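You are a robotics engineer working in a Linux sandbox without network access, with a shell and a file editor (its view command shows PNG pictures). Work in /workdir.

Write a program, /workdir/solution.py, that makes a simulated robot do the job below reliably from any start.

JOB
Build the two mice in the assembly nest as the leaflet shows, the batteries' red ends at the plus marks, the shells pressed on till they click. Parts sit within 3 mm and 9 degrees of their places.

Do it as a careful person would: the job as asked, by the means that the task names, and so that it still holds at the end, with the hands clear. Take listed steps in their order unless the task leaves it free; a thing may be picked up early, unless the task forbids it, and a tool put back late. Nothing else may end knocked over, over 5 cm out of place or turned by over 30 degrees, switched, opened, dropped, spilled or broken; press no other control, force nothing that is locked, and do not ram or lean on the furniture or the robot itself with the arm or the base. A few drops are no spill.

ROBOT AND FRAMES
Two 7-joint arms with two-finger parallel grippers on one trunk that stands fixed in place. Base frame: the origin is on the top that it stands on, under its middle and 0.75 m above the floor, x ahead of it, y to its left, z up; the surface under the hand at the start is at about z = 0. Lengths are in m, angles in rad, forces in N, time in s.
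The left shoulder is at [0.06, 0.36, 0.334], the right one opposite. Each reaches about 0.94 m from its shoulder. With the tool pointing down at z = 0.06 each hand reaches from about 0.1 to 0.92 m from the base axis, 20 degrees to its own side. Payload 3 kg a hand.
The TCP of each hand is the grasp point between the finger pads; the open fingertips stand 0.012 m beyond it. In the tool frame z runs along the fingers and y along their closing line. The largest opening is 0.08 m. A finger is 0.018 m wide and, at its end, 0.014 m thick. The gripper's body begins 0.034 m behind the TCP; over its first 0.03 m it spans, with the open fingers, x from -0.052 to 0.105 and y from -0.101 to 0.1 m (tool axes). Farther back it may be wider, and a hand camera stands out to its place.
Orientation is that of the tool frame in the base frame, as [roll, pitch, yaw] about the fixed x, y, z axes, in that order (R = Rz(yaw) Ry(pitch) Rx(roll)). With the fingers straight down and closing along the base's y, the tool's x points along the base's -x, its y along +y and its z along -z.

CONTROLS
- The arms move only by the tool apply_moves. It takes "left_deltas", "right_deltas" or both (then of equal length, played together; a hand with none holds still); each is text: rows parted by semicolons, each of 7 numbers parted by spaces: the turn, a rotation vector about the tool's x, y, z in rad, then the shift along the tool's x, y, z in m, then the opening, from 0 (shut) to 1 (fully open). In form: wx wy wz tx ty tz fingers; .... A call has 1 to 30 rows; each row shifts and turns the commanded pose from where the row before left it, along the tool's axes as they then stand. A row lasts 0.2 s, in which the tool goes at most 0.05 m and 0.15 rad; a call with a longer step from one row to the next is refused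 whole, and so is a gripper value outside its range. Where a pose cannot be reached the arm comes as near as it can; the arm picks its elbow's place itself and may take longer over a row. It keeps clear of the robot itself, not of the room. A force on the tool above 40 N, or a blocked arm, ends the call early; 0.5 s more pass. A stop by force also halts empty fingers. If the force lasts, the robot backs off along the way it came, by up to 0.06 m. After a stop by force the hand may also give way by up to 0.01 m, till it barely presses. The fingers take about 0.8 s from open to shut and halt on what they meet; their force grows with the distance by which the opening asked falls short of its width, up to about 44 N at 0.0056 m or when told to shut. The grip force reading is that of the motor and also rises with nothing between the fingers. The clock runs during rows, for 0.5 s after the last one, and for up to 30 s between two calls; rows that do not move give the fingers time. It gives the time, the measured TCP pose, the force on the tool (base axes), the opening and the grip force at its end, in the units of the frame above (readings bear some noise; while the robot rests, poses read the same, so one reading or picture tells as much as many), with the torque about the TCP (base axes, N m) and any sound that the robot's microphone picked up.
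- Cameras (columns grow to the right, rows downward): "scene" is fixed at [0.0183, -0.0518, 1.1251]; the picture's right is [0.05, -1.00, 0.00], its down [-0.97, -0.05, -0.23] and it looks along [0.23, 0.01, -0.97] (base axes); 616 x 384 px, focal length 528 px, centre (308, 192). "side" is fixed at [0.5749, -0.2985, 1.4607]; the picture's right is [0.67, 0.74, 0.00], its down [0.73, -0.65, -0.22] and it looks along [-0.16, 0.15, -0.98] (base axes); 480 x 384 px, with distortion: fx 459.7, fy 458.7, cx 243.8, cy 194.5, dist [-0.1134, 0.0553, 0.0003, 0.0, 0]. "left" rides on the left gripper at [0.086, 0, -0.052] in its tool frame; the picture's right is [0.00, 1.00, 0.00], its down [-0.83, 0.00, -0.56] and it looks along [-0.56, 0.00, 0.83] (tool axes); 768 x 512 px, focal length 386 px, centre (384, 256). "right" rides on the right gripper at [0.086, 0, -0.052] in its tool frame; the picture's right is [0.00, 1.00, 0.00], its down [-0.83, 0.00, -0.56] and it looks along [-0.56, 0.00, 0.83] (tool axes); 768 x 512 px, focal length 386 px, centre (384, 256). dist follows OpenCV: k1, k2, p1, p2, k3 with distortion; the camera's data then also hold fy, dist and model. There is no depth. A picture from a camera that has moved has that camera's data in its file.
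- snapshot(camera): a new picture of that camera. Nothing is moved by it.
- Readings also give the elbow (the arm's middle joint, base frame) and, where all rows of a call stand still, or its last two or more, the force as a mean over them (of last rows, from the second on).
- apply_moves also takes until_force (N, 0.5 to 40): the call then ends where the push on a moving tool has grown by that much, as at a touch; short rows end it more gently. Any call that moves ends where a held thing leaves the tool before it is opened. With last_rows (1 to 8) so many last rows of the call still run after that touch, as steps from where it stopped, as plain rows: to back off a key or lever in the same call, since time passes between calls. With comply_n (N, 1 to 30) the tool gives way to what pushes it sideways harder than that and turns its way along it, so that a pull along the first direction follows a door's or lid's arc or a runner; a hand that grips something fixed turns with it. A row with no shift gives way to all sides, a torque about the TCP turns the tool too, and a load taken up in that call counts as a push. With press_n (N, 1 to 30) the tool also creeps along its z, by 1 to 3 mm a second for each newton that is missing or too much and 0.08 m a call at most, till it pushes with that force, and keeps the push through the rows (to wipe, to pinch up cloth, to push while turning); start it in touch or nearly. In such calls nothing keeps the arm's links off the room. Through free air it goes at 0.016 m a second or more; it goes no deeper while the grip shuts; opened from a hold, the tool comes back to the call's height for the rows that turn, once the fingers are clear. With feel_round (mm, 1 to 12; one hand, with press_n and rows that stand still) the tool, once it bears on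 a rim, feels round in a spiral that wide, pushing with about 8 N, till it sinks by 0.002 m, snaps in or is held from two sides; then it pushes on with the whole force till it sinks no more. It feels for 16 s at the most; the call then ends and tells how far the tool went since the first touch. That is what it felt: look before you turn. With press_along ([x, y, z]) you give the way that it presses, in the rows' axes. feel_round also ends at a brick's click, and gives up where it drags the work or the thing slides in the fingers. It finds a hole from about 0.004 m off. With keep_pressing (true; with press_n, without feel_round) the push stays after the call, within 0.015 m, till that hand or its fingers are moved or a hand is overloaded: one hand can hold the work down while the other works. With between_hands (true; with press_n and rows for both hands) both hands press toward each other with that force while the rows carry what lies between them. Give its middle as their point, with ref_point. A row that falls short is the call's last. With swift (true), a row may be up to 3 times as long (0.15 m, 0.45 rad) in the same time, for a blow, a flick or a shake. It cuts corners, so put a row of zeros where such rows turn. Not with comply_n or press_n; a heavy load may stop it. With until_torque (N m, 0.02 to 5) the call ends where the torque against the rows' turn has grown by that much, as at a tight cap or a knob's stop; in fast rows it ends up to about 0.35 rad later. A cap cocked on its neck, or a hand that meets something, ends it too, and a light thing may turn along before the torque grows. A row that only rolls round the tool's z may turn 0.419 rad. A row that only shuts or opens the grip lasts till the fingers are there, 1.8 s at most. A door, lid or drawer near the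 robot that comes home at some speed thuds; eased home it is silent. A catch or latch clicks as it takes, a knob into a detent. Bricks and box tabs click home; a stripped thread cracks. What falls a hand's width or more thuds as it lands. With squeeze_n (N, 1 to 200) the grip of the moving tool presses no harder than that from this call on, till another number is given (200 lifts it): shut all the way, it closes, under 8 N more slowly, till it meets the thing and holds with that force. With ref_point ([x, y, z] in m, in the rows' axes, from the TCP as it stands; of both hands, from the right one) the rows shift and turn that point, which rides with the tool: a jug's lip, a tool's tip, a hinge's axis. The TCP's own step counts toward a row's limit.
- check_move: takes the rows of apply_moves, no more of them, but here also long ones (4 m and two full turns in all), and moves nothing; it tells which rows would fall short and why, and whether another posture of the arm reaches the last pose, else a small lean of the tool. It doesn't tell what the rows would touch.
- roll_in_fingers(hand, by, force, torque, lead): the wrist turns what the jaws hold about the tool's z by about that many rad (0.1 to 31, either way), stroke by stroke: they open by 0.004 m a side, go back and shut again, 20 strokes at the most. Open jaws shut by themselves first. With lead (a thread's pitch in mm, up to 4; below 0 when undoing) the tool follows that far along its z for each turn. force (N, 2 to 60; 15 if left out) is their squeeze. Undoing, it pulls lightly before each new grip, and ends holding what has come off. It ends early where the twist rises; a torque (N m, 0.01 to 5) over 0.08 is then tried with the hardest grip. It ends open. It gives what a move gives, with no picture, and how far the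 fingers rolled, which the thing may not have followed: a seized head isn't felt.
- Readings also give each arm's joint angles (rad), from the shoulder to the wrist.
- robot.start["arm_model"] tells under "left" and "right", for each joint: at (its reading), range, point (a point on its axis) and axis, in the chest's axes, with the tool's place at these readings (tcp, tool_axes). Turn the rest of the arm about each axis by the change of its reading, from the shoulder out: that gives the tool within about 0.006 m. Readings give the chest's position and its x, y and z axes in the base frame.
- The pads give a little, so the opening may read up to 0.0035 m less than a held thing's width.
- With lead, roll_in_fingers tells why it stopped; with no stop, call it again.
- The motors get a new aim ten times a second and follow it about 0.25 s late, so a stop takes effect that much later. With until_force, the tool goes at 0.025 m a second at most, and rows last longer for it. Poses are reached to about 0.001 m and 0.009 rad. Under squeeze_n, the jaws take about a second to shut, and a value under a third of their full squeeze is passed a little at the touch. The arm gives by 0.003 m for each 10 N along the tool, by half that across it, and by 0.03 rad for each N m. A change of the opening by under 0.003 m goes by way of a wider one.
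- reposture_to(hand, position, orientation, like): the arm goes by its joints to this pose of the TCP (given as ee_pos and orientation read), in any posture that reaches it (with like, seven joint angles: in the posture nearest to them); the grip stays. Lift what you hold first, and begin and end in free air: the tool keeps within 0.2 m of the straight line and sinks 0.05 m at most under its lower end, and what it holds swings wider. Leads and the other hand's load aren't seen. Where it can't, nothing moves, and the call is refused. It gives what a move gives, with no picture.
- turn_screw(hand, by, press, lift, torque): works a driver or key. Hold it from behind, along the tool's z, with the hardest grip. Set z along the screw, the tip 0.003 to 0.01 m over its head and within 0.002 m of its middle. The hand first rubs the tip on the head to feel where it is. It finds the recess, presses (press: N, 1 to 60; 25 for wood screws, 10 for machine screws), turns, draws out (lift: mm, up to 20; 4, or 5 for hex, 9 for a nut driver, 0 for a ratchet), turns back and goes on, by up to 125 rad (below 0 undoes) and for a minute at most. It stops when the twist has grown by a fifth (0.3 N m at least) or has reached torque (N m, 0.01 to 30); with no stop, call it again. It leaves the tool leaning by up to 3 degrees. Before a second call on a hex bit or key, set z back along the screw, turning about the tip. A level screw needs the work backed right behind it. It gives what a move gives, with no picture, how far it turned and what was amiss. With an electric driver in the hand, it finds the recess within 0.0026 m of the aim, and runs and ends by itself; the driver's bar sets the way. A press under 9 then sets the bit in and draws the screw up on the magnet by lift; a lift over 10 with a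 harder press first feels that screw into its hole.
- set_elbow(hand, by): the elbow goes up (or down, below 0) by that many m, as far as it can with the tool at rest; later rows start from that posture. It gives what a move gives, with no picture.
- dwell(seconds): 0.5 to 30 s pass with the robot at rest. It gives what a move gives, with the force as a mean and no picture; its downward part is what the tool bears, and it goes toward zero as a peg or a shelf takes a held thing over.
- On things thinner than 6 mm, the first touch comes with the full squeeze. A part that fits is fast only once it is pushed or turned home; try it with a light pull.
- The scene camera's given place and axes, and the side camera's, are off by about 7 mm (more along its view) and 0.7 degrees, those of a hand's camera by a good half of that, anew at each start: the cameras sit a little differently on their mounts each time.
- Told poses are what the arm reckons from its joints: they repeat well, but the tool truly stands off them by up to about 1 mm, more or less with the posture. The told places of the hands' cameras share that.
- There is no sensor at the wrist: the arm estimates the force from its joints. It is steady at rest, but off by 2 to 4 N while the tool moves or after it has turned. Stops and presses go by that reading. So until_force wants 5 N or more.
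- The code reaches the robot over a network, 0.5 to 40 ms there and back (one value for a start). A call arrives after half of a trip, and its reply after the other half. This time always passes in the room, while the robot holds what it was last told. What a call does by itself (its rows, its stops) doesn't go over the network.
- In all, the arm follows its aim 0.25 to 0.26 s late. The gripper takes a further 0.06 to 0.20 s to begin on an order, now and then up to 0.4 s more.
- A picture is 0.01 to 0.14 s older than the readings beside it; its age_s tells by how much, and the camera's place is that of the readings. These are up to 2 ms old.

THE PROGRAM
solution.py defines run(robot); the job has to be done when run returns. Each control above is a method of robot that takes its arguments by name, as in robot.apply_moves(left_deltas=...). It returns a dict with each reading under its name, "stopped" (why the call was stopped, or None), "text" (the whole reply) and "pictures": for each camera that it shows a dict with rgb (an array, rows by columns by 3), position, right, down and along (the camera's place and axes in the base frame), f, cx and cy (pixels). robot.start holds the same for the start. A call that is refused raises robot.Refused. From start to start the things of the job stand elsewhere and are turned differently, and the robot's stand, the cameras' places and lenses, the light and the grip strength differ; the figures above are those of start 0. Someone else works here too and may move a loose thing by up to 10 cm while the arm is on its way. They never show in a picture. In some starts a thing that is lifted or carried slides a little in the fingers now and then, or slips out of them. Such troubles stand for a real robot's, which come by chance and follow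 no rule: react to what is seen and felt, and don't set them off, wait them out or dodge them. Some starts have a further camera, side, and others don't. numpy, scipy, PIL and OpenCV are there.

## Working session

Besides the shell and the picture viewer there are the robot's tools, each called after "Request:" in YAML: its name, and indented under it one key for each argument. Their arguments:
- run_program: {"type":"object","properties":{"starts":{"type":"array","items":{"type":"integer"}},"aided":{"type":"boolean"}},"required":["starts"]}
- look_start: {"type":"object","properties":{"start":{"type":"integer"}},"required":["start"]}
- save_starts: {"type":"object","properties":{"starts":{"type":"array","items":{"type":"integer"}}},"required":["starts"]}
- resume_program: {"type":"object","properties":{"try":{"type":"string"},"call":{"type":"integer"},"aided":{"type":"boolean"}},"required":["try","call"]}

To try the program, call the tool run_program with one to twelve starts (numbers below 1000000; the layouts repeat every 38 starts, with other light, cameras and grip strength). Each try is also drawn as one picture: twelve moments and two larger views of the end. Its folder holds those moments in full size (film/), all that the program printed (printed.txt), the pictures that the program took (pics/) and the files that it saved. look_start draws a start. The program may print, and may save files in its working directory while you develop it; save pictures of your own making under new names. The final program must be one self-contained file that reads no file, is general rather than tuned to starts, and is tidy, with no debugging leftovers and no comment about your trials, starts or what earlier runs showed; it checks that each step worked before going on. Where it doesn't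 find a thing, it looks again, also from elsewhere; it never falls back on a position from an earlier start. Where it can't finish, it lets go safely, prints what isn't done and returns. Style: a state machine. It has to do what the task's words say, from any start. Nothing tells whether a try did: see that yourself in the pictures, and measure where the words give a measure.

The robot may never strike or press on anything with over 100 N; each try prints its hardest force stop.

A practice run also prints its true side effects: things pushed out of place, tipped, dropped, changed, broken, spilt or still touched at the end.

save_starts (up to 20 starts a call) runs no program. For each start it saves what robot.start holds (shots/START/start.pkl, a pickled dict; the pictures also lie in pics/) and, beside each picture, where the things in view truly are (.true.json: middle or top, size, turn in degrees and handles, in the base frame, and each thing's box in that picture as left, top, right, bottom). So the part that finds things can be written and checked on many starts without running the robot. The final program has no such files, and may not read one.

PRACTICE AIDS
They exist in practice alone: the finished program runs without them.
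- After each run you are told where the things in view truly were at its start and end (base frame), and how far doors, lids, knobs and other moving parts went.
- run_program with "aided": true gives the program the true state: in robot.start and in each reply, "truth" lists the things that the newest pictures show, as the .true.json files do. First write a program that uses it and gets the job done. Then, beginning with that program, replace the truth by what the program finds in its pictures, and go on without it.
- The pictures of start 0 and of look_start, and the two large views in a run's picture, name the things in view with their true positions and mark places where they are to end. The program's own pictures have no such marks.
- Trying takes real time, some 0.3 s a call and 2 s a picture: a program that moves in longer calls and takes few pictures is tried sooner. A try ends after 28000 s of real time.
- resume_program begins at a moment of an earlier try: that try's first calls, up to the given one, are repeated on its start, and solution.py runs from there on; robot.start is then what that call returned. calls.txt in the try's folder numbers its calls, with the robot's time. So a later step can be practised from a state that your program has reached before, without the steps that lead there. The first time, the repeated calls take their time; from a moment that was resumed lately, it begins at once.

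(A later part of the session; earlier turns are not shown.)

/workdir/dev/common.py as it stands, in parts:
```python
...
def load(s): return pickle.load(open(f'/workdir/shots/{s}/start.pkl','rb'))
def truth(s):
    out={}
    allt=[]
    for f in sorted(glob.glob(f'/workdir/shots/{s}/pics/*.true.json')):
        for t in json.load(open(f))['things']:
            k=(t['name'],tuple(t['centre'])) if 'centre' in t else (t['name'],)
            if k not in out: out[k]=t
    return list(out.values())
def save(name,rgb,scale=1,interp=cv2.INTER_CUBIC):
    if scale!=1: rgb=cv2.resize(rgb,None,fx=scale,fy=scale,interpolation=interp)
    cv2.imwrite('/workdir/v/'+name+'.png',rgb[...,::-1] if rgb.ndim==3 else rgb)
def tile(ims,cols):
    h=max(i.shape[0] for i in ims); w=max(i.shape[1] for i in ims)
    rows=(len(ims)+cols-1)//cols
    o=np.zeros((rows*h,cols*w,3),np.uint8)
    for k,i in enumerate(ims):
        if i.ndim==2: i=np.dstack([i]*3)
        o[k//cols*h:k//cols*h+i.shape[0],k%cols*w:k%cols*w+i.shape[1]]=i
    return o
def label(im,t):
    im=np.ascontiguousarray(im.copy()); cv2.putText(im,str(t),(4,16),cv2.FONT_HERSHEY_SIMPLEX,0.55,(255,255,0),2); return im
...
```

```bash
cd /workdir; cat dev/src/c_vision.py dev/src/d_arm.py dev/src/e_rig.py
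```

```text
# ---------------------------------------------------------------- pictures and model fitting

TONES = np.array([(0.3, 0.59, 0.11), (-0.18, -0.35, 0.53), (0.45, -0.38, -0.07)], np.float32)  # brightness, two hues


class View:
    """A white-balanced picture, the pose of its camera, and the fingers that stand in it."""

    def __init__(self, rgb, lens, pose, fingers):
        self.rgb, self.pose, self.fingers = rgb, pose, fingers
        self.focal, self.middle = lens[0], np.array(lens[1:]) - 0.5

    def pixels(self, local):
        return self.middle + self.focal * local[..., :2] / np.maximum(local[..., 2:], 1e-3)

    def project(self, points):
        return self.pixels(apply(inverse(self.pose), points))

    def inside(self, pixels, border=3):
        limit = np.array(self.rgb.shape[1::-1]) - 1 - border
        return ((pixels > border) & (pixels < limit)).all(-1)

    def rays(self, pixels):
        return np.c_[(pixels - self.middle) / self.focal, np.ones(len(pixels))]

    def on_level(self, pixels, z):
        """Where the rays through these pixels meet the level z."""
        rays = self.rays(pixels) @ self.pose[:3, :3].T
        return self.pose[:3, 3] + rays * (z - self.pose[2, 3]) / np.minimum(rays[:, 2:], -1e-3)

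    def cast(self, pixels, scene):
        """Depth, shaded colour, paint and scene index of what each pixel should show (index -1: the table)."""
        count = len(pixels)
        depth, owner = np.full(count, np.inf), np.full(count, -1)
        colour, paint = np.ones((count, 3)), np.zeros(count, int)
        u, v = pixels.astype(np.float32).T
        rays = self.rays(pixels)
        for index, (mesh, pose) in enumerate(scene):
            relative = inverse(self.pose) @ pose
            local = apply(relative, mesh.points)
            normals = mesh.normals @ relative[:3, :3].T
            offset = (normals * local[mesh.faces[:, 0]]).sum(1)
            corners = self.pixels(local)[mesh.faces]
            low, high = corners.min(1).astype(np.float32), corners.max(1).astype(np.float32)
            faces = np.flatnonzero((offset < 0) & (local[mesh.faces, 2].min(1) > 0.01)
                                   & (high > pixels.min(0)).all(1) & (low < pixels.max(0)).all(1))
            if not len(faces):
                continue
            low, high = low[faces], high[faces]
            near = np.flatnonzero(((pixels > low.min(0)) & (pixels < high.max(0))).all(1))
            nu, nv = u[near, None], v[near, None]
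            ray, face = np.nonzero((nu >= low[:, 0]) & (nu <= high[:, 0]) & (nv >= low[:, 1]) & (nv <= high[:, 1]))
            ray, face = near[ray], faces[face]
            spokes = corners[face] - pixels[ray, None]
            ahead = np.roll(spokes, -1, axis=1)
            hit = (spokes[..., 0] * ahead[..., 1] <= spokes[..., 1] * ahead[..., 0]).all(1)
            ray, face = ray[hit], face[hit]
            z = offset[face] / np.minimum((normals[face] * rays[ray]).sum(1), -1e-9)
            order = np.argsort(-z)
            order = order[z[order] < depth[ray[order]]]
            ray, face = ray[order], face[order]
            depth[ray], owner[ray], paint[ray] = z[order], index, mesh.paint[face]
            upward = mesh.normals[face] @ pose[2, :3]
            colour[ray] = PAINT_COLOURS[mesh.paint[face]] * (0.66 + 0.34 * upward)[:, None]
        return depth, colour, paint, owner


def sample(image, pixels):
    """Bilinear samples at an array of pixels of any shape."""
    flat = pixels.reshape(-1, 2).astype(np.float32)
    grid = np.pad(flat, ((0, -len(flat) % 512), (0, 0))).reshape(-1, 512, 2)
    values = cv2.remap(image, grid, None, cv2.INTER_LINEAR, borderMode=cv2.BORDER_REPLICATE)
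    return values.reshape(-1, *image.shape[2:])[:len(flat)].reshape(pixels.shape[:-1] + image.shape[2:])


def contrast(a, b):
    """The step in brightness and hue from colour a to colour b, in proportion to their brightness."""
    return (b - a) @ TONES.T / ((a + b) @ TONES[:1].T / 2 + 0.2)


class EdgeSearch:
    """Points on a mesh's visible edges, and how well the picture shows each edge at offsets across it."""

    def __init__(self, view, mesh, pose, others, reach, most=500):
        self.view = view
        relative = inverse(view.pose) @ pose
        local = apply(relative, mesh.points)
        facing = ((mesh.normals @ relative[:3, :3].T) * local[mesh.faces[:, 0]]).sum(1) < 0
        one, other = facing[mesh.flanks]
        edges = mesh.edges[((one != other) | (mesh.crease & one)) & (local[mesh.edges, 2].min(1) > 0.01)]
        span = np.diff(view.pixels(local)[edges], axis=1)[:, 0]
        length = np.linalg.norm(span, axis=1)
        ends = np.cumsum(length)
        spacing = max(1.5, length.sum() / (2 * most))
        along = np.arange(spacing / 2, length.sum(), spacing)
        which = np.searchsorted(ends, along)
        share = 1 - (ends[which] - along) / length[which]
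        blend = np.c_[1 - share, share]
        spots = (local[edges[which]] * blend[..., None]).sum(1)
        across = unit(span[which][:, ::-1] * (1, -1))
        pixels = view.pixels(spots)
        keep = view.inside(pixels)
        step = np.zeros((len(pixels), 3))
        if keep.any():
            probes = pixels[keep] + np.array([0, -0.9, 0.9])[:, None, None] * across[keep]
            depth, colour, _, owner = view.cast(probes.reshape(-1, 2), [(mesh, pose)] + others)
            colour, owner = colour.reshape(3, -1, 3), owner.reshape(3, -1)
            step[keep] = contrast(colour[1], colour[2])
            keep[keep] = (depth[:keep.sum()] > spots[keep, 2] - 0.4 * MM) & (owner[1:] == 0).any(0)
        keep &= np.linalg.norm(step, axis=1) > 0.16
        self.corners, self.blend = edges[which][keep], blend[keep]
        self.points = (mesh.points[self.corners] * self.blend[..., None]).sum(1)
        self.pixels, self.across = pixels[keep], across[keep]
        self.size = np.linalg.norm(step[keep], axis=1)
        self.spacing = spacing
        if len(self.points):
            self._scan(unit(step[keep]), reach)

    def _scan(self, direction, reach):
        """Cameras blur hue more than brightness, so steps in hue are taken over a longer stretch."""
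        offsets = np.arange(-reach - 3, reach + 3.1, 0.5)
        lines = self.pixels[:, None] + offsets[:, None] * self.across[:, None]
        sideways = 0.7 * self.across[:, None, ::-1] * (1, -1)
        profile = (sample(self.view.rgb, lines + sideways) + sample(self.view.rgb, lines - sideways)) / 2 @ TONES.T
        at = lambda k: profile[:, 5 + k:len(offsets) - 5 + k]
        seen = (at(5) + at(3) - at(-3) - at(-5)) * 0.55
        seen[..., 0] = (at(2) + at(1) - at(-1) - at(-2))[..., 0] * 0.6
        score = (seen * direction[:, None]).sum(-1)
        agree = np.clip(score / (np.linalg.norm(seen, axis=-1) + 1e-6), 0, 1)[:, 1:-1]
        before, here, after = score[:, :-2], score[:, 1:-1], score[:, 2:]
        peak = (here > before) & (here >= after)
        self.offsets = offsets[6:-6] + np.where(peak, 0.25 * (before - after) / (before + after - 2 * here - 1e-9), 0)
        strength = here / (at(0)[:, 1:-1, 0] + 0.2) / (0.45 * self.size[:, None])
        self.strength = peak * np.clip(strength, 0, 1) ** 2 * agree ** 3

    def match(self, local, width):
        """For the points at these places in the camera's frame: pixels to the best edge, and its weight."""
        moved_by = ((self.view.pixels(local) - self.pixels) * self.across).sum(1)
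        errors = self.offsets - moved_by[:, None]
        weights = self.strength / (1 + (errors / width) ** 2) ** 2
        best = np.arange(len(errors)), weights.argmax(1)
        return errors[best], weights[best]

    def slopes(self, local):
        """How many pixels across its edge each point moves per metre along the camera's axes."""
        flat = self.across * self.view.focal / local[:, 2:]
        return np.c_[flat, -(flat * local[:, :2]).sum(1) / local[:, 2]]


@dataclass
class Fit:
    pose: np.ndarray
    score: float        # share of the expected edges that the pictures show
    length: float       # pixels of edge that were expected


def fit(mesh, pose, views, others, slack, reaches=(8, 4, 2), axes=None, home=None):
    """Move a mesh until its edges lie on those in the views.

    slack holds the expected errors of home (the given pose by default): three shifts and three turns
    about the mesh's middle, along axes (those of the base frame by default).
    """
    axes = np.eye(3) if axes is None else axes
    home = pose if home is None else home
    stiffness = 1 / np.asarray(slack, float) ** 2
    searches = []
    for reach in reaches:
        searches = [EdgeSearch(view, mesh, pose, others + view.fingers, reach) for view in views]
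        searches = [search for search in searches if len(search.points) > 5]
        for width in np.geomspace(reach * 0.8, max(reach * 0.25, 0.7), 6):
            centre = apply(pose, mesh.centre)
            drift = np.r_[(centre - apply(home, mesh.centre)) @ axes, step_of(pose @ inverse(home))[3:] @ axes]
            normal, pull = np.diag(stiffness), -stiffness * drift
            for search in searches:
                points = apply(pose, search.points)
                local = apply(inverse(search.view.pose), points)
                errors, weights = search.match(local, width)
                slopes = search.slopes(local) @ search.view.pose[:3, :3].T
                rows = np.c_[slopes @ axes, np.cross(points - centre, slopes) @ axes]
                weights = weights * np.minimum(search.size, 0.5) * search.spacing / 4 / width
                normal += rows.T @ (rows * weights[:, None])
                pull += rows.T @ (weights * errors)
            step = np.linalg.solve(normal, pull).reshape(2, 3) @ axes.T
            pose = shift(*centre) @ pose_of(step.ravel()) @ shift(*-centre) @ pose
    shown = expected = 0.0
    for search in searches:
        weights = search.match(apply(inverse(search.view.pose) @ pose, search.points), 2.0)[1]
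        worth = np.minimum(search.size, 0.5) * search.spacing
        shown, expected = shown + weights @ worth, expected + worth.sum()
    return Fit(pose, shown / max(expected, 1e-9), expected)
# ---------------------------------------------------------------- arms

DOWN = np.diag([-1.0, 1.0, -1.0, 1.0])      # the tool pointing down, its camera toward -x
TIP = 11.8 * MM                             # how far the fingertips stand beyond the TCP
OPEN = 0.08
SWIVELS = np.array([0] + [side * angle for angle in (0.1, 0.25, 0.45, 0.7, 0.95, 1.2, 1.5, 1.8, 2.1) for side in (-1, 1)])

HAND_BALLS = np.array(  # x, y, z, radius in the tool's frame
    [(0, y, z, 0.028) for y in (-0.078, -0.04, 0, 0.04, 0.078) for z in (-0.058, -0.088)]
    + [(0.092, 0, -0.058, 0.025), (0.055, 0, -0.082, 0.016), (-0.03, 0, -0.066, 0.026)]
    + [(x, y, -0.125, 0.035) for x, y in ((0, -0.07), (0, 0.07), (0.045, -0.045), (0.045, 0.045))]
    + [(0, 0, z, 0.05) for z in (-0.135, -0.19, -0.245)])


def dot(a, b):
    return (a * b).sum(-1)


def angle_about(axis, start, end):
    """The turn about an axis that brings one vector toward another."""
    return np.arctan2(np.cross(start, end) @ axis, dot(start, end) - (start @ axis) * (end @ axis))


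def two_turns(outer, inner, start, end, branch):
    """The turns about two square axes that bring one vector onto another (NaN if none do)."""
    along_outer, along_inner = (end @ outer)[..., None], (start @ inner)[..., None]
    rest = dot(start, start)[..., None] - along_outer ** 2 - along_inner ** 2
    rest = np.sqrt(np.where(rest > -1e-3, np.abs(rest), np.nan))
    between = along_outer * outer + along_inner * inner + branch * rest * np.cross(outer, inner)
    return angle_about(outer, between, end), angle_about(inner, start, between)


class Arm:
    """One arm's kinematics, its shape as balls, and what was last read of it."""

    def __init__(self, name, model, chest):
        self.name = name
        self.zero, self.limits = np.array(model["at"]), np.array(model["range"])
        self.anchors = apply(chest, np.array(model["point"]))
        self.axes = unit(np.array(model["axis"]) @ chest[:3, :3].T)
        self.cross = np.cross(np.eye(3), self.axes[:, None])
        tool = shift(*model["tcp"])
        tool[:3, :3] = Rotation.from_matrix(np.transpose(model["tool_axes"])).as_matrix()
        self.tool_at_zero = chest @ tool
        self.shoulder = self.anchors[0]
        self._shape()
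        self.pose = self.aim = self.joints = self.width = self.force = None
        self.opening = OPEN
        self.mount = self.tint = None

    def _shape(self):
        shoulder, _, upper, elbow, wrist = self.anchors[:5]
        fore = wrist - self.axes[4] * (self.axes[4] @ (wrist - elbow))
        balls = [(0, shoulder * (1, 1, share), radius) for share, radius in ((0.1, 0.08), (0.35, 0.065), (0.6, 0.07))]
        balls += [(1, shoulder + side * self.axes[1], 0.065) for side in (-0.062, 0, 0.062)]
        balls += [(1, shoulder + share * (upper - shoulder), 0.068) for share in (0.35, 0.6, 0.8)]
        balls += [(3, elbow + side * self.axes[3], 0.065) for side in (-0.05, 0.05)]
        balls += [(3, fore + share * (wrist - fore), 0.064) for share in (0.1, 0.35)]
        balls += [(4, fore + share * (wrist - fore) + side * self.axes[5], radius) for share, side, radius in (
            (0.55, -0.045, 0.052), (0.78, -0.08, 0.045), (1, -0.07, 0.055), (1, 0, 0.056))]
        balls += [(6, apply(self.tool_at_zero, ball[:3]), ball[3]) for ball in HAND_BALLS]
        self.ball_links, self.ball_centres, self.radii = map(np.array, zip(*balls))

    def spin(self, joint, change):
        """The motion that a change of one joint's angle gives to the rest of the arm."""
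        change, cross = change[..., None, None], self.cross[joint]
        motion = np.zeros(change.shape[:-2] + (4, 4)) + np.eye(4)
        motion[..., :3, :3] += np.sin(change) * cross + (1 - np.cos(change)) * (cross @ cross)
        motion[..., :3, 3] = self.anchors[joint] - motion[..., :3, :3] @ self.anchors[joint]
        return motion

    def links(self, joints):
        spins = (self.spin(joint, change) for joint, change in enumerate(np.moveaxis(joints - self.zero, -1, 0)))
        return np.stack(list(itertools.accumulate(spins, np.matmul)), axis=-3)

    def tool(self, joints):
        return self.links(joints)[..., 6, :, :] @ self.tool_at_zero

    def balls(self, joints):
        links = self.links(joints)[..., self.ball_links, :, :]
        return (links[..., :3, :3] @ self.ball_centres[..., None])[..., 0] + links[..., :3, 3]

    def spare(self, joints):
        """How far each joint is from its nearer limit."""
        return np.minimum(joints - self.limits[:, 0], self.limits[:, 1] - joints)

    def postures(self, poses):
        """Joint angles that reach each pose, one set for each swivel and fold of the wrist, and their strain.

        The strain is infinite where the angles don't exist or come too near a limit.
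        """
        shoulder, elbow, wrist = self.anchors[[0, 3, 4]]
        whole = (poses @ inverse(self.tool_at_zero))[..., None, :, :]
        toward = (shoulder - whole[..., :3, 3])[..., None, :] @ whole[..., :3, :3] - self.anchors[6]
        roll = np.tile(SWIVELS, 2) - angle_about(self.axes[6], wrist - self.anchors[6], toward[..., 0, :])
        whole = whole @ self.spin(6, -roll)
        seen = ((shoulder - whole[..., :3, 3])[..., None, :] @ whole[..., :3, :3])[..., 0, :] - wrist
        upper, lower = shoulder - elbow, wrist - elbow
        cosine = (upper @ upper + lower @ lower - dot(seen, seen)) / 2 / np.linalg.norm(upper) / np.linalg.norm(lower)
        folded = angle_about(self.axes[3], lower, upper)
        bend = folded - np.sign(folded) * np.arccos(np.where(np.abs(cosine) < 1, cosine, np.nan))
        unbent = self.spin(3, -bend)
        unbent = unbent[..., :3, :3] @ shoulder + unbent[..., :3, 3] - wrist
        twist, nod = two_turns(*self.axes[4:6], unit(seen), unit(unbent), np.repeat([1, -1], len(SWIVELS))[:, None])
        rest = (whole @ self.spin(5, -nod) @ self.spin(4, -twist) @ self.spin(3, -bend))[..., :3, :3]
        options, middle = [], self.limits.mean(1)
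        for branch in (1, -1):
            pan, tilt = two_turns(*self.axes[:2], self.axes[2], rest @ self.axes[2], branch)
            left_over = (self.spin(1, -tilt) @ self.spin(0, -pan))[..., :3, :3] @ rest
            swing = angle_about(self.axes[2], self.axes[3], left_over @ self.axes[3])
            joints = self.zero + np.stack([pan, tilt, swing, bend, twist, nod, roll], axis=-1)
            options.append((joints - middle + np.pi) % (2 * np.pi) - np.pi + middle)
        joints = np.array(options)
        spare = self.spare(joints)
        strain = (0.25 * np.abs(joints[..., 2]) + 0.6 * np.abs(joints[..., 4]) + 0.5 * np.abs(np.tile(SWIVELS, 2))
                  + 6 * np.maximum(0.2 - spare, 0).sum(-1) + 2 * np.maximum(1.0 - joints[..., 3], 0))
        strain = np.where(spare.min(-1) > 0.06, strain, np.inf)
        return np.where((strain[0] <= strain[1])[..., None], *joints), strain.min(0)
# ---------------------------------------------------------------- the robot's controls

class Rig:
    """The robot, with its readings kept in the arms."""

    def __init__(self, robot):
        self.robot = robot
        start = robot.start
        chest = shift(*start["chest position"])
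        chest[:3, :3] = np.transpose(start["chest axes"])
        self.arms = [Arm(name, start["arm_model"][name], chest) for name in ("left", "right")]
        self.clicks = 0
        self.read(start)
        for arm in self.arms:
            arm.aim = arm.pose
            arm.mount = inverse(arm.pose) @ camera_pose(start["pictures"][arm.name])

    def read(self, reply):
        for arm in self.arms:
            arm.pose = shift(*reply[arm.name + "_ee_pos"])
            arm.pose[:3, :3] = Rotation.from_euler("xyz", reply[arm.name + "_orientation"]).as_matrix()
            arm.joints = np.array(reply[arm.name + "_joint angles"])
            arm.width, arm.force = reply[arm.name + "_width"], np.array(reply[arm.name + "_force"])
        self.last = reply
        return not reply.get("stopped")

    def play(self, arm, way, **options):
        """Aim at these poses, one a row; true if nothing stopped the arm."""
        for first in range(0, len(way), 30):
            poses = [arm.aim] + way[first:first + 30]
            steps = [step_of(inverse(a) @ b) for a, b in zip(poses, poses[1:])]
            rows = [" ".join(f"{value:.7f}" for value in (*step[3:], *step[:3], arm.opening / OPEN)) for step in steps]
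            if not self.read(self.robot.apply_moves(**{arm.name + "_deltas": "; ".join(rows)}, **options)):
                on_line = "on the row's line" in self.last["stopped"]
                arm.aim = nearest_on(poses, arm.pose) if on_line else arm.pose
                return False
            arm.aim = arm.pose if "press_n" in options else poses[-1]
        return True

    def slide(self, arm, *poses, pace=0.02, rest=2, **options):
        """Go straight through these poses, at a pace in m a row."""
        way = []
        for here, pose in zip((arm.aim, *poses), poses):
            whole = step_of(inverse(here) @ pose)
            count = int(max(np.linalg.norm(whole[:3]) / pace, np.linalg.norm(whole[3:]) / 0.12)) + 1
            way += [here @ pose_of(whole * (k + 1) / count) for k in range(count)]
        return self.play(arm, way + way[-1:] * rest, **options)

    def jaws(self, arm, opening, squeeze=200):
        arm.opening = float(np.clip(opening, 0, OPEN))
        self.play(arm, [arm.aim] * 3, squeeze_n=squeeze)

    def swing(self, arm, joints, pose=None):
        """Go by the joints to a posture; true if the arm got there."""
        pose = arm.tool(joints)[0] if pose is None else pose
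        angles = Rotation.from_matrix(pose[:3, :3]).as_euler("xyz")
        try:
            arrived = self.read(self.robot.reposture_to(hand=arm.name, position=pose[:3, 3].tolist(),
                                                        orientation=angles.tolist(), like=joints.tolist()))
        except self.robot.Refused:
            return False
        arm.aim = pose if arrived else arm.pose
        return arrived

    def look(self, arm):
        reply = self.robot.snapshot(camera=arm.name)
        picture = reply["pictures"][arm.name]
        rgb = picture["rgb"].astype(np.float32)
        if arm.tint is None:
            arm.tint = unit(np.median(rgb[200:].reshape(-1, 3), axis=0)) * 3 ** 0.5
        rgb /= (arm.tint * np.median(rgb[200::4, ::4])).astype(np.float32)
        fingers = [(fingers_mesh(round(arm.width / MM, 1)), arm.pose)]
        return View(rgb, (picture["f"], picture["cx"], picture["cy"]), arm.pose @ arm.mount, fingers)


def camera_pose(picture):
    pose = shift(*picture["position"])
    pose[:3, :3] = Rotation.from_matrix(np.transpose([picture[key] for key in ("right", "down", "along")])).as_matrix()
    return pose


def nearest_on(way, pose):
    """The pose along a way that lies nearest to a given one."""
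    along = [a @ pose_of(share * step_of(inverse(a) @ b)) for a, b in zip(way, way[1:]) for share in np.linspace(0, 1, 21)]
    return min(along, key=lambda other: np.linalg.norm(other[:3, 3] - pose[:3, 3]))
```

```bash
cd /workdir; cat dev/lab.py dev/common.py dev/mods.py solution.py
```

```text
"""physical experiments on start 0 (known hand-eye)"""
import mods,pickle,os,cv2,numpy as np
S=mods.load_src('e'); globals().update({k:v for k,v in S.__dict__.items() if not k.startswith('__')})
from common import tile,label,load
np.set_printoptions(suppress=True,linewidth=200,precision=2)
NOM=np.eye(4); NOM[:3,:3]=Rotation.from_matrix(np.array([[0,-.828,-.5607],[1,0,0],[0,-.5607,.828]])).as_matrix(); NOM[:3,3]=[.086,0,-.052]
HT={'left':np.r_[.6e-3,3.89e-3,-3.6e-3,np.radians([-.12,-.053,.028])],'right':np.r_[-1.53e-3,-3.33e-3,-.4e-3,np.radians([-.049,.231,.216])]}
def F(x,y,z,yaw): return shift(x,y,z)@turn('z',yaw)
def d6(a,b):
    s=step_of(inverse(a)@b); return np.r_[s[:3]/MM,s[3:]/DEG]
def draw(view,items,size=420,half=None,gamma=.7):
    """items: (mesh,pose,others)"""
    es=[EdgeSearch(view,m,p,o+view.fingers,2) for m,p,o in items]; px=np.vstack([e.pixels for e in es]+[view.project(apply(items[0][1],items[0][0].points))])
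    lo,hi=px.min(0),px.max(0); c=(lo+hi)/2; half=half or (hi-lo).max()/2+10; s=size/2/half
    M=np.array([[-s,0,(c[0]+half)*s],[0,-s,(c[1]+half)*s]])
    im=cv2.warpAffine(view.rgb,M,(size,size),flags=cv2.INTER_CUBIC); im=(255*np.clip(im/2.3,0,1)**gamma).astype(np.uint8)
    for e,(m,p,o) in zip(es,items):
        if len(e.points):
            w=e.match(apply(inverse(view.pose)@p,e.points),2.)[1]
            for q,k in zip(e.pixels@M[:,:2].T+M[:,2],w): cv2.circle(im,tuple((q*16).astype(int)),10,(0,255,0) if k>.3 else (255,0,0),-1,cv2.LINE_AA,4)
    return im
MESH=dict(wbase=base_mesh('white'),bbase=base_mesh('blue'),board=board_mesh(),wheel=wheel_mesh(),bat=battery_mesh(),rx=receiver_mesh(),wshell=shell_mesh('white',1),bshell=shell_mesh('blue',1),wcover=shell_mesh('white',-1),bcover=shell_mesh('blue',-1),nest=nest_mesh(),holder=holder_mesh())
def world0():
    W=dict(nest=F(.3648,-.06,0,0),holder1=F(.1853,.1349,0,6.5),holder2=F(.202,-.278,0,-3),wbase=F(.3715,.1589,0,0),bbase=F(.1512,-.0457,0,-98),board1=F(.4941,.3231,0,101.6),board2=F(.352,-.063,.008,185),
      wheel1=F(.1853,.1349,.0258,6.5),wheel2=F(.202,-.278,.0258,-3),bat1=F(.59,.208,.0052,225),bat2=F(.457,-.506,.0052,72),rx1=F(.2573,.0925,0,-21),rx2=F(.235,-.154,0,-81),
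      wshell=F(.3528,.2889,0,-134.1),bshell=F(.3584,-.2795,0,75.5),wcover=F(.3853,.3748,0,-59.9),bcover=F(.214,-.473,0,91)@shift(.0263))
    return W
class Lab:
    def __init__(s,robot,state=None):
        s0=load(0); st=robot.start
        class R:
            start=s0; Refused=robot.Refused
            def __getattr__(_,k):
                f=getattr(robot,k)
                def g(**kw): s.n+=1; return f(**kw)
                return g
        s.n=0; s.rig=Rig(R()); s.rig.read(st); s.L,s.R=s.rig.arms; s.ims=[]; s.views=[]
        for a in s.rig.arms: a.mount=NOM@pose_of(HT[a.name]); a.opening=a.width; a.aim=a.pose; a.tint=unit(np.median(s0['pictures'][a.name]['rgb'][200:].reshape(-1,3),0))*3**.5
        s.W=world0()
        if state: s.W,s.n=pickle.load(open(f'/workdir/dev/state_{state}.pkl','rb'))
    def mark(s,name): pickle.dump((s.W,s.n),open(f'/workdir/dev/state_{name}.pkl','wb')); print('MARK',name,s.n)
    def m(s,k): return MESH[k.rstrip('12')]
    def others(s,k,r=.25): return [(s.m(j),p) for j,p in s.W.items() if j!=k and np.linalg.norm(p[:2,3]-s.W[k][:2,3])<r]
    def go(s,a,T):
        q,ok=a.postures(T); assert ok[0],('no ik',T[:3,3],q); assert s.rig.swing(a,q[0],T),'refused'
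    def look(s,a,tag):
        v=s.rig.look(a); s.views.append((tag,v.rgb.astype('f2'),v.pose,a.pose,a.width,dict(s.W))); return v
    def fit(s,k,v,slack,axes=None,reaches=(8,4,2)):
        slack=np.r_[np.array(slack[:3])*MM,np.array(slack[3:])*DEG]
        r=fit(s.m(k),s.W[k],[v],s.others(k),slack,reaches,axes); print('  fit',k,d6(s.W[k],r.pose),'%.2f'%r.score,int(r.length)); s.W[k]=r.pose; return r
    def show(s,v,tag,*ks): s.ims.append(label(draw(v,[(s.m(k),s.W[k],s.others(k)) for k in ks]),tag))
    def say(s,a,t):
        r=s.rig.last; ex={k:str(v)[:60] for k,v in r.items() if not k.startswith(('left','right','chest','stopped in')) and k not in('text','pictures','time_s','truth') and v}
        print('  ',t,'z %.1f'%(a.pose[2,3]/MM),'lag',d6(a.aim,a.pose)[:3],'F',a.force,'w %.1f'%(a.width/MM),'g',r[a.name+'_grip_force'],ex)
    def pick(s,a,k,G,width,squeeze=200,gap=.012):
        print('PICK',k); rig=s.rig; T=s.W[k]@G
        rig.jaws(a,OPEN); s.go(a,shift(z=.11-T[2,3])@T); rig.slide(a,shift(z=.045)@T)
        v=s.look(a,'pre '+k); s.fit(k,v,(3,3,.2,.2,.2,5),reaches=(10,5,2)); T=s.W[k]@G; s.show(v,'pre',k)
        a.opening=min(OPEN,width+gap); rig.slide(a,shift(z=.02)@T,rest=3); rig.slide(a,T,pace=.005,until_force=8); s.say(a,'down '+str(d6(T,a.pose)))
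        a.grip=inverse(a.pose)@s.W[k]; rig.jaws(a,0,squeeze); s.say(a,'shut'); a.held=k
        rig.slide(a,shift(z=.11-T[2,3])@T); s.say(a,'up'); s.inhand(a,'held')
    def inhand(s,a,tag,v=None):
        k=a.held; s.W[k]=a.pose@a.grip; v=v or s.look(a,tag+' '+k); s.fit(k,v,(1,.5,.3,1,2,1.5),a.pose[:3,:3],(3,2)); a.grip=inverse(a.pose)@s.W[k]; s.show(v,tag,k); return v
    def hover(s,a,on,seat,h):
        """on: name of the target thing; returns tool pose at the seat"""
        k=a.held; T=s.W[on]@seat@inverse(a.grip); s.go(a,shift(z=.12-T[2,3])@T); s.rig.slide(a,shift(z=h)@T)
        s.W[k]=a.pose@a.grip; v=s.look(a,'hover '+k); s.fit(k,v,(.5,.3,.3,.5,1,.5),a.pose[:3,:3],(2,2))
        s.fit(on,v,(1.5,1.5,.3,.3,.3,1)); s.show(v,'hover',k,on); return s.W[on]@seat@inverse(a.grip)
    def push(s,a,T,above,beyond,force,pace=.001):
        s.rig.slide(a,shift(z=above)@T); s.say(a,'above '+str(d6(T,a.pose)))
        s.rig.slide(a,shift(z=-beyond)@T,pace=pace,until_force=force); s.say(a,'pushed '+str(d6(T,a.pose)))
    def release(s,a,on,seat,gap=.008):
        k=a.held; s.rig.jaws(a,a.width+gap); s.say(a,'open'); a.held=None; s.rig.slide(a,shift(z=.035)@a.aim); s.rig.jaws(a,OPEN)
        s.W[k]=s.W[on]@seat; v=s.look(a,'after '+k); s.fit(k,v,(2,2,2,3,3,3)); s.show(v,'after',k); s.rig.slide(a,shift(z=.12-a.pose[2,3])@a.aim)
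    def park(s,a): s.go(a,F(.33,a.shoulder[1]*1.6,.36,np.sign(a.shoulder[1])*40)@DOWN)
    def done(s):
        pass
        if s.ims: cv2.imwrite('/workdir/v/lab.png',tile(s.ims,4)[...,::-1])
        pickle.dump(s.views,open('views.pkl','wb'))
def G(x,tip,yaw=0): return shift(x*MM,0,tip*MM+TIP)@turn('z',yaw)@DOWN
SEAT=dict(wbase=shift(0,.055,.0198),bbase=shift(0,-.055,.0198),board=shift(.0192,0,.0105),wheel=shift(.00795,0,.0146),bat=shift(-.016,0,.0132),rx=shift(-.035,0,.008),shell=shift(z=.006))
import pickle, json, glob, os, numpy as np, cv2
def load(s): return pickle.load(open(f'/workdir/shots/{s}/start.pkl','rb'))
def truth(s):
    out={}
    allt=[]
    for f in sorted(glob.glob(f'/workdir/shots/{s}/pics/*.true.json')):
        for t in json.load(open(f))['things']:
            k=(t['name'],tuple(t['centre'])) if 'centre' in t else (t['name'],)
            if k not in out: out[k]=t
    return list(out.values())
def save(name,rgb,scale=1,interp=cv2.INTER_CUBIC):
    if scale!=1: rgb=cv2.resize(rgb,None,fx=scale,fy=scale,interpolation=interp)
    cv2.imwrite('/workdir/v/'+name+'.png',rgb[...,::-1] if rgb.ndim==3 else rgb)
def tile(ims,cols):
    h=max(i.shape[0] for i in ims); w=max(i.shape[1] for i in ims)
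    rows=(len(ims)+cols-1)//cols
    o=np.zeros((rows*h,cols*w,3),np.uint8)
    for k,i in enumerate(ims):
        if i.ndim==2: i=np.dstack([i]*3)
        o[k//cols*h:k//cols*h+i.shape[0],k%cols*w:k%cols*w+i.shape[1]]=i
    return o
def label(im,t):
    im=np.ascontiguousarray(im.copy()); cv2.putText(im,str(t),(4,16),cv2.FONT_HERSHEY_SIMPLEX,0.55,(255,255,0),2); return im
def log(run): return pickle.load(open(glob.glob(f'/workdir/runs/{run:03d}_*/log.pkl')[0],'rb'))
def proj(p,X):
    d=np.atleast_2d(X)-p['position']; z=d@p['along']
    return np.c_[p['cx']+p['f']*(d@p['right'])/z,p['cy']+p['f']*(d@p['down'])/z]
def crop(p,X,half,scale,gamma=.7):
    u,v=proj(p,X)[0]
    M=np.array([[-scale,0,(u+half)*scale],[0,-scale,(v+half)*scale]])
    im=cv2.warpAffine(p['rgb'],M,(int(2*half*scale),)*2,flags=cv2.INTER_CUBIC)
    return (255*(im/255.)**gamma).astype(np.uint8)
"""load the src modules into one namespace"""
import glob,os,types
def load_src(upto='z',skip=''):
    m=types.ModuleType('sol'); import sys; sys.modules['sol']=m
    for f in sorted(glob.glob('/workdir/dev/src/*.py')):
        k=os.path.basename(f)[0]
        if k<=upto and k not in skip: exec(compile(open(f).read(),f,'exec'),m.__dict__)
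    return m
import sys; sys.path.insert(0,'/workdir/dev')
from lab import *
def run(robot):
    x=Lab(robot,'f'); L,R=x.L,x.R; rig=x.rig
    def press(a,T,tag,force,depth=.012):
        rig.slide(a,shift(z=.004)@T); rig.slide(a,shift(z=-depth)@T,pace=.001,until_force=force); x.say(a,tag+str(d6(T,a.pose)[:3]))
    try:
        x.W['wbase']=F(.3632,-.004,.0198,1.7)
        x.go(R,F(.33,-.5,.36,-40)@DOWN)
        x.pick(L,'wcover',G(-9.5,1.5,0),.0574)
        T=x.hover(L,'wbase',SEAT['shell'],.035); x.push(L,T,.01,.004,5)
        for k in range(12):
            rig.slide(L,shift(z=-.0008)@L.aim); x.say(L,'step'+str(d6(T,L.pose)[:3]))
            if L.force[2]>24: break
        rig.slide(L,L.pose); x.say(L,'unload'+str(d6(T,L.pose)[:3]))
        for k in range(3): rig.slide(L,shift(z=.001)@L.aim); x.say(L,'pull'+str(d6(T,L.pose)[:3]))
        rig.slide(L,T); x.release(L,'wbase',SEAT['shell'])
        rig.jaws(L,0)
        for xx in (-12,12):
            U=x.W['wbase']@G(xx,36.4,0); rig.slide(L,shift(z=.02)@U); press(L,U,'top5 ',5); press(L,U,'top20 ',20); rig.slide(L,shift(z=.02)@U)
        rig.jaws(L,OPEN)
        for yaw in (90,): x.go(L,x.W['wbase']@G(0,80,yaw)@turn('y',-25)); v=x.look(L,'end'); x.show(v,'end','wbase','wshell','wcover')
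    finally: x.done()
```

View /workdir/start0/pics/000_scene.png

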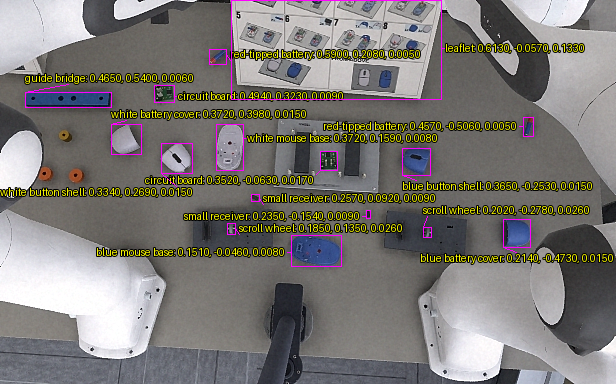

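```bash
cd /workdir/dev; python -c "
from common import *
s=load(0)
print(s.keys())
import numpy as np
np.set_printoptions(precision=3,suppress=True)
for k,v in s['arm_model']['left'].items(): print(k,np.array(v).tolist())
for t in truth(0): print({k:v for k,v in t.items() if k not in('box',)})
" | cut -c1-260
python - <<'E'
import sys; sys.path.insert(0,'/workdir/dev')
from common import *
ims=[label(load(s)['pictures']['scene']['rgb'],s) for s in (2,7,14,20,24,30)]
save('sc',tile(ims,2),1.3)
E
```

```text
dict_keys(['stopped', 'text', 'time_s', 'left_ee_pos', 'left_orientation', 'left_force', 'left_wrist_torque', 'left_width', 'left_grip_force', 'left_joint angles', 'left_elbow', 'right_ee_pos', 'right_orientation', 'right_force', 'right_wrist_torque', 'right_w
at [0.14067, 0.07697, 0.07994, 2.18044, -0.0075, 0.88366, 0.2255]
range [[-2.86234, 2.86234], [-1.72788, 1.72788], [-2.86234, 2.86234], [0.10472, 3.03687], [-2.86234, 2.86234], [-0.57596, 3.12414], [-3.64774, 2.07694]]
point [[0.06, 0.36, 0.0], [0.06, 0.36, 0.0], [0.0841, 0.3566, 0.3151], [0.1643, 0.3386, 0.3088], [0.505, 0.2612, 0.1292], [0.505, 0.2612, 0.1292], [0.5908, 0.2415, 0.0223]]
axis [[0.0, 0.0, -1.0], [0.1403, 0.9901, 0.0], [-0.0762, 0.0108, -0.997], [0.2186, 0.9758, -0.0061], [-0.7539, 0.1729, 0.6338], [0.2233, 0.9748, -0.0003], [-0.0006, 0.0004, 1.0]]
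slides [False, False, False, False, False, False, False]
tcp [0.5909, 0.2414, -0.0777]
tool_axes [[-1.0, -0.0003, -0.0006], [-0.0003, 1.0, -0.0004], [0.0006, -0.0004, -1.0]]
{'name': 'white mouse base', 'centre': [0.372, 0.159, 0.008], 'size': [0.057, 0.106, 0.016], 'yaw': -90.0, 'tilt': 0, 'foot_top_z': [0.0, 0.017]}
{'name': 'circuit board', 'centre': [0.494, 0.323, 0.009], 'size': [0.036, 0.041, 0.017], 'yaw': 12.0, 'tilt': 0, 'foot_top_z': [0.0, 0.017]}
{'name': 'scroll wheel', 'centre': [0.185, 0.135, 0.026], 'size': [0.017, 0.021, 0.021], 'yaw': -83.0, 'tilt': 9, 'foot_top_z': [0.014, 0.038]}
{'name': 'red-tipped battery', 'centre': [0.59, 0.208, 0.005], 'size': [0.044, 0.01, 0.01], 'yaw': 135.0, 'tilt': 0, 'foot_top_z': [0.0, 0.01]}
{'name': 'small receiver', 'centre': [0.257, 0.092, 0.009], 'size': [0.016, 0.008, 0.018], 'yaw': 69.0, 'tilt': 0, 'foot_top_z': [0.0, 0.019]}
{'name': 'blue mouse base', 'centre': [0.151, -0.046, 0.008], 'size': [0.057, 0.106, 0.016], 'yaw': 172.0, 'tilt': 0, 'foot_top_z': [0.0, 0.017]}
{'name': 'circuit board', 'centre': [0.352, -0.063, 0.017], 'size': [0.036, 0.041, 0.017], 'yaw': 95.0, 'tilt': 0, 'foot_top_z': [0.008, 0.025]}
{'name': 'scroll wheel', 'centre': [0.202, -0.278, 0.026], 'size': [0.017, 0.021, 0.021], 'yaw': -93.0, 'tilt': 9, 'foot_top_z': [0.014, 0.038]}
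{'name': 'red-tipped battery', 'centre': [0.457, -0.506, 0.005], 'size': [0.044, 0.01, 0.01], 'yaw': -18.0, 'tilt': 0, 'foot_top_z': [0.0, 0.01]}
{'name': 'small receiver', 'centre': [0.235, -0.154, 0.009], 'size': [0.016, 0.008, 0.018], 'yaw': -171.0, 'tilt': 0, 'foot_top_z': [0.0, 0.019]}
{'name': 'white button shell', 'centre': [0.334, 0.269, 0.015], 'size': [0.057, 0.051, 0.03], 'yaw': 136.0, 'tilt': 0, 'foot_top_z': [0.0, 0.03]}
{'name': 'white battery cover', 'centre': [0.372, 0.398, 0.015], 'size': [0.057, 0.054, 0.031], 'yaw': -150.0, 'tilt': 0, 'foot_top_z': [0.0, 0.031]}
{'name': 'blue button shell', 'centre': [0.365, -0.253, 0.015], 'size': [0.057, 0.051, 0.03], 'yaw': -14.0, 'tilt': 0, 'foot_top_z': [0.0, 0.03]}
{'name': 'blue battery cover', 'centre': [0.214, -0.473, 0.015], 'size': [0.057, 0.054, 0.031], 'yaw': 1.0, 'tilt': 0, 'foot_top_z': [0.0, 0.031]}
{'name': 'leaflet', 'centre': [0.613, -0.057, 0.133], 'size': [0.42, 0.193, 0.265], 'yaw': -92.0, 'tilt': 0, 'foot_top_z': [0.0, 0.265]}
{'name': 'guide bridge', 'centre': [0.465, 0.54, 0.006], 'size': [0.19, 0.032, 0.012], 'yaw': -87.0, 'tilt': 0, 'foot_top_z': [0.0, 0.012]}
```

View /workdir/v/sc.png

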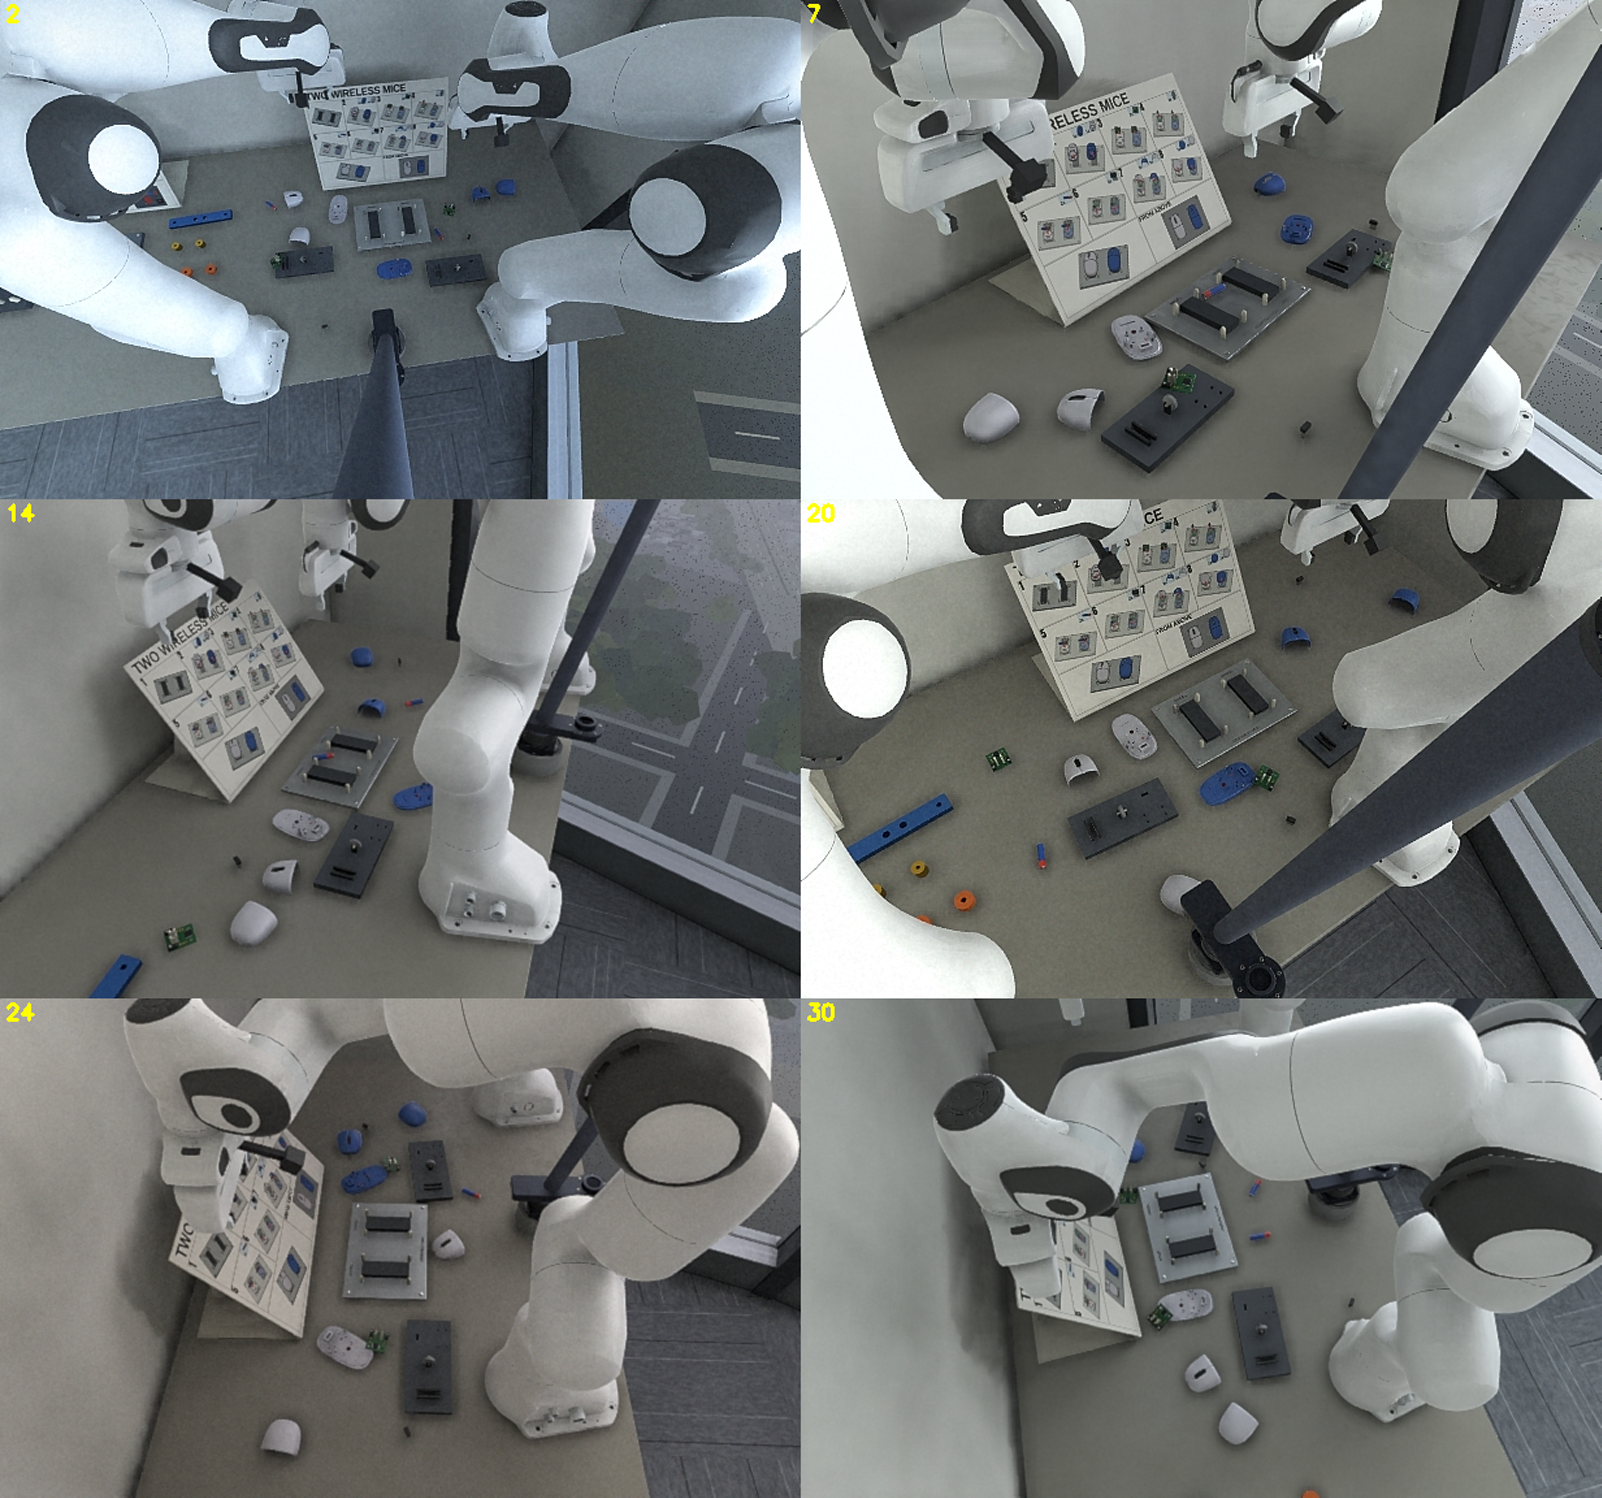

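```bash
cd /workdir/dev; python - <<'E'
from common import *
import collections
for s in range(38):
    T=truth(s); c=collections.Counter(t['name'] for t in T)
    out=[]
    for t in T:
        n=t['name']
        if 'centre' not in t: continue
        if n in('scroll wheel','leaflet') or not any(k in n for k in('mouse base','circuit','battery','receiver','shell')): continue
        x,y,z=t['centre']; r=min(np.hypot(x-.06,y-.36),np.hypot(x-.06,y+.36))
        short={'circuit board':'pcb','red-tipped battery':'bat','small receiver':'rx'}.get(n,n[0]+n.split()[-1][:3])
        f=''
        if t['tilt']>3 or t['foot_top_z'][0]>.002: f+=' t%d z%.0f'%(t['tilt'],t['foot_top_z'][0]*1e3)
        if r<.22 or np.hypot(x,y)<.15 : f+=' (%.2f,%.2f)r%.2f'%(x,y,r)
        if f: out.append(short+f)
    n=sum(v for k,v in c.items() if any(j in k for j in('mouse base','circuit','battery','receiver','shell','wheel')))
    print(s,n,'; '.join(out))
E
```

```text
0 14 pcb t0 z8; bcov (0.21,-0.47)r0.19
1 14 pcb t18 z7 (0.25,0.34)r0.19; pcb t14 z8; bcov (0.14,-0.21)r0.17
2 14 pcb t18 z6; rx (0.07,0.16)r0.20
3 14 pcb (0.16,0.24)r0.16; pcb t12 z0
4 14 pcb t0 z8
5 14 wbas (0.09,0.18)r0.18; pcb t19 z0 (0.23,0.29)r0.18; bat (0.20,-0.22)r0.19
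6 14 bat t0 z8; pcb t0 z8
7 14 pcb t0 z12; bat t0 z8; rx (0.13,-0.20)r0.18; pcb t19 z0
8 14 rx (0.11,-0.01)r0.36
9 14 pcb (0.16,-0.19)r0.20; rx t90 z0
10 14 pcb (0.20,0.30)r0.15; bat (0.17,-0.33)r0.12; bcov (0.25,-0.31)r0.20
11 14 pcb t29 z8
12 10 pcb t24 z0 (0.15,0.20)r0.18; bat t0 z8; pcb t18 z0 (0.09,-0.10)r0.26
13 11 bat t0 z8; pcb (0.17,-0.27)r0.14
14 13 bat t0 z8; bbas (0.19,0.18)r0.22; pcb (0.12,0.02)r0.34
15 14 pcb t0 z8
16 14 pcb (0.19,0.18)r0.22; rx (0.20,0.31)r0.15
17 14 wbas (0.13,0.18)r0.20; bat t0 z8; pcb t0 z8; wshe (0.14,0.04)r0.33
18 14 bat t0 z8; bat (0.16,-0.18)r0.20; wcov (0.18,0.34)r0.13
19 14 
20 13 rx (0.11,-0.22)r0.15; pcb t10 z0 (0.20,-0.24)r0.19; bat (0.07,-0.48)r0.12; wcov (0.11,0.01)r0.36
21 14 rx (0.23,0.39)r0.17; pcb t10 z0; bat (0.16,-0.30)r0.12; rx (0.27,-0.29)r0.22
22 14 bbas (0.23,-0.39)r0.17; pcb t12 z0; wcov (0.27,0.39)r0.21; bcov (0.06,-0.11)r0.25
23 14 pcb (0.22,-0.34)r0.16
24 14 pcb t11 z0; bat (0.01,0.20)r0.17; pcb t13 z0; bcov (0.27,-0.29)r0.22
25 14 pcb t0 z8; bbas (0.12,0.07)r0.29; pcb t10 z0
26 13 bat t0 z8; pcb t17 z0; bat t12 z0
27 13 bat t0 z8; pcb t0 z8; bat t129 z-2; bcov (0.19,-0.29)r0.15
28 13 wbas (0.19,-0.28)r0.15; bat t0 z8; bcov (0.15,-0.48)r0.15
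29 13 pcb t0 z8; bat t0 z12 (0.19,0.23)r0.18
30 13 pcb t18 z0; rx (0.05,0.23)r0.13; bbas (0.22,-0.47)r0.19
31 14 pcb t13 z0; bat t0 z8
32 12 bat t120 z-2 (0.10,0.16)r0.20; pcb t6 z8; bat (0.21,-0.44)r0.17; bcov (0.11,-0.23)r0.14
33 14 pcb (0.18,0.40)r0.12; bat (0.19,0.24)r0.18; bat t0 z8
34 13 rx t90 z0
35 14 bbas (0.25,-0.41)r0.20; pcb t0 z20
36 12 bat (0.21,-0.45)r0.17
37 14 pcb t28 z8; bat (0.19,-0.41)r0.14; wcov (0.22,0.34)r0.16
```

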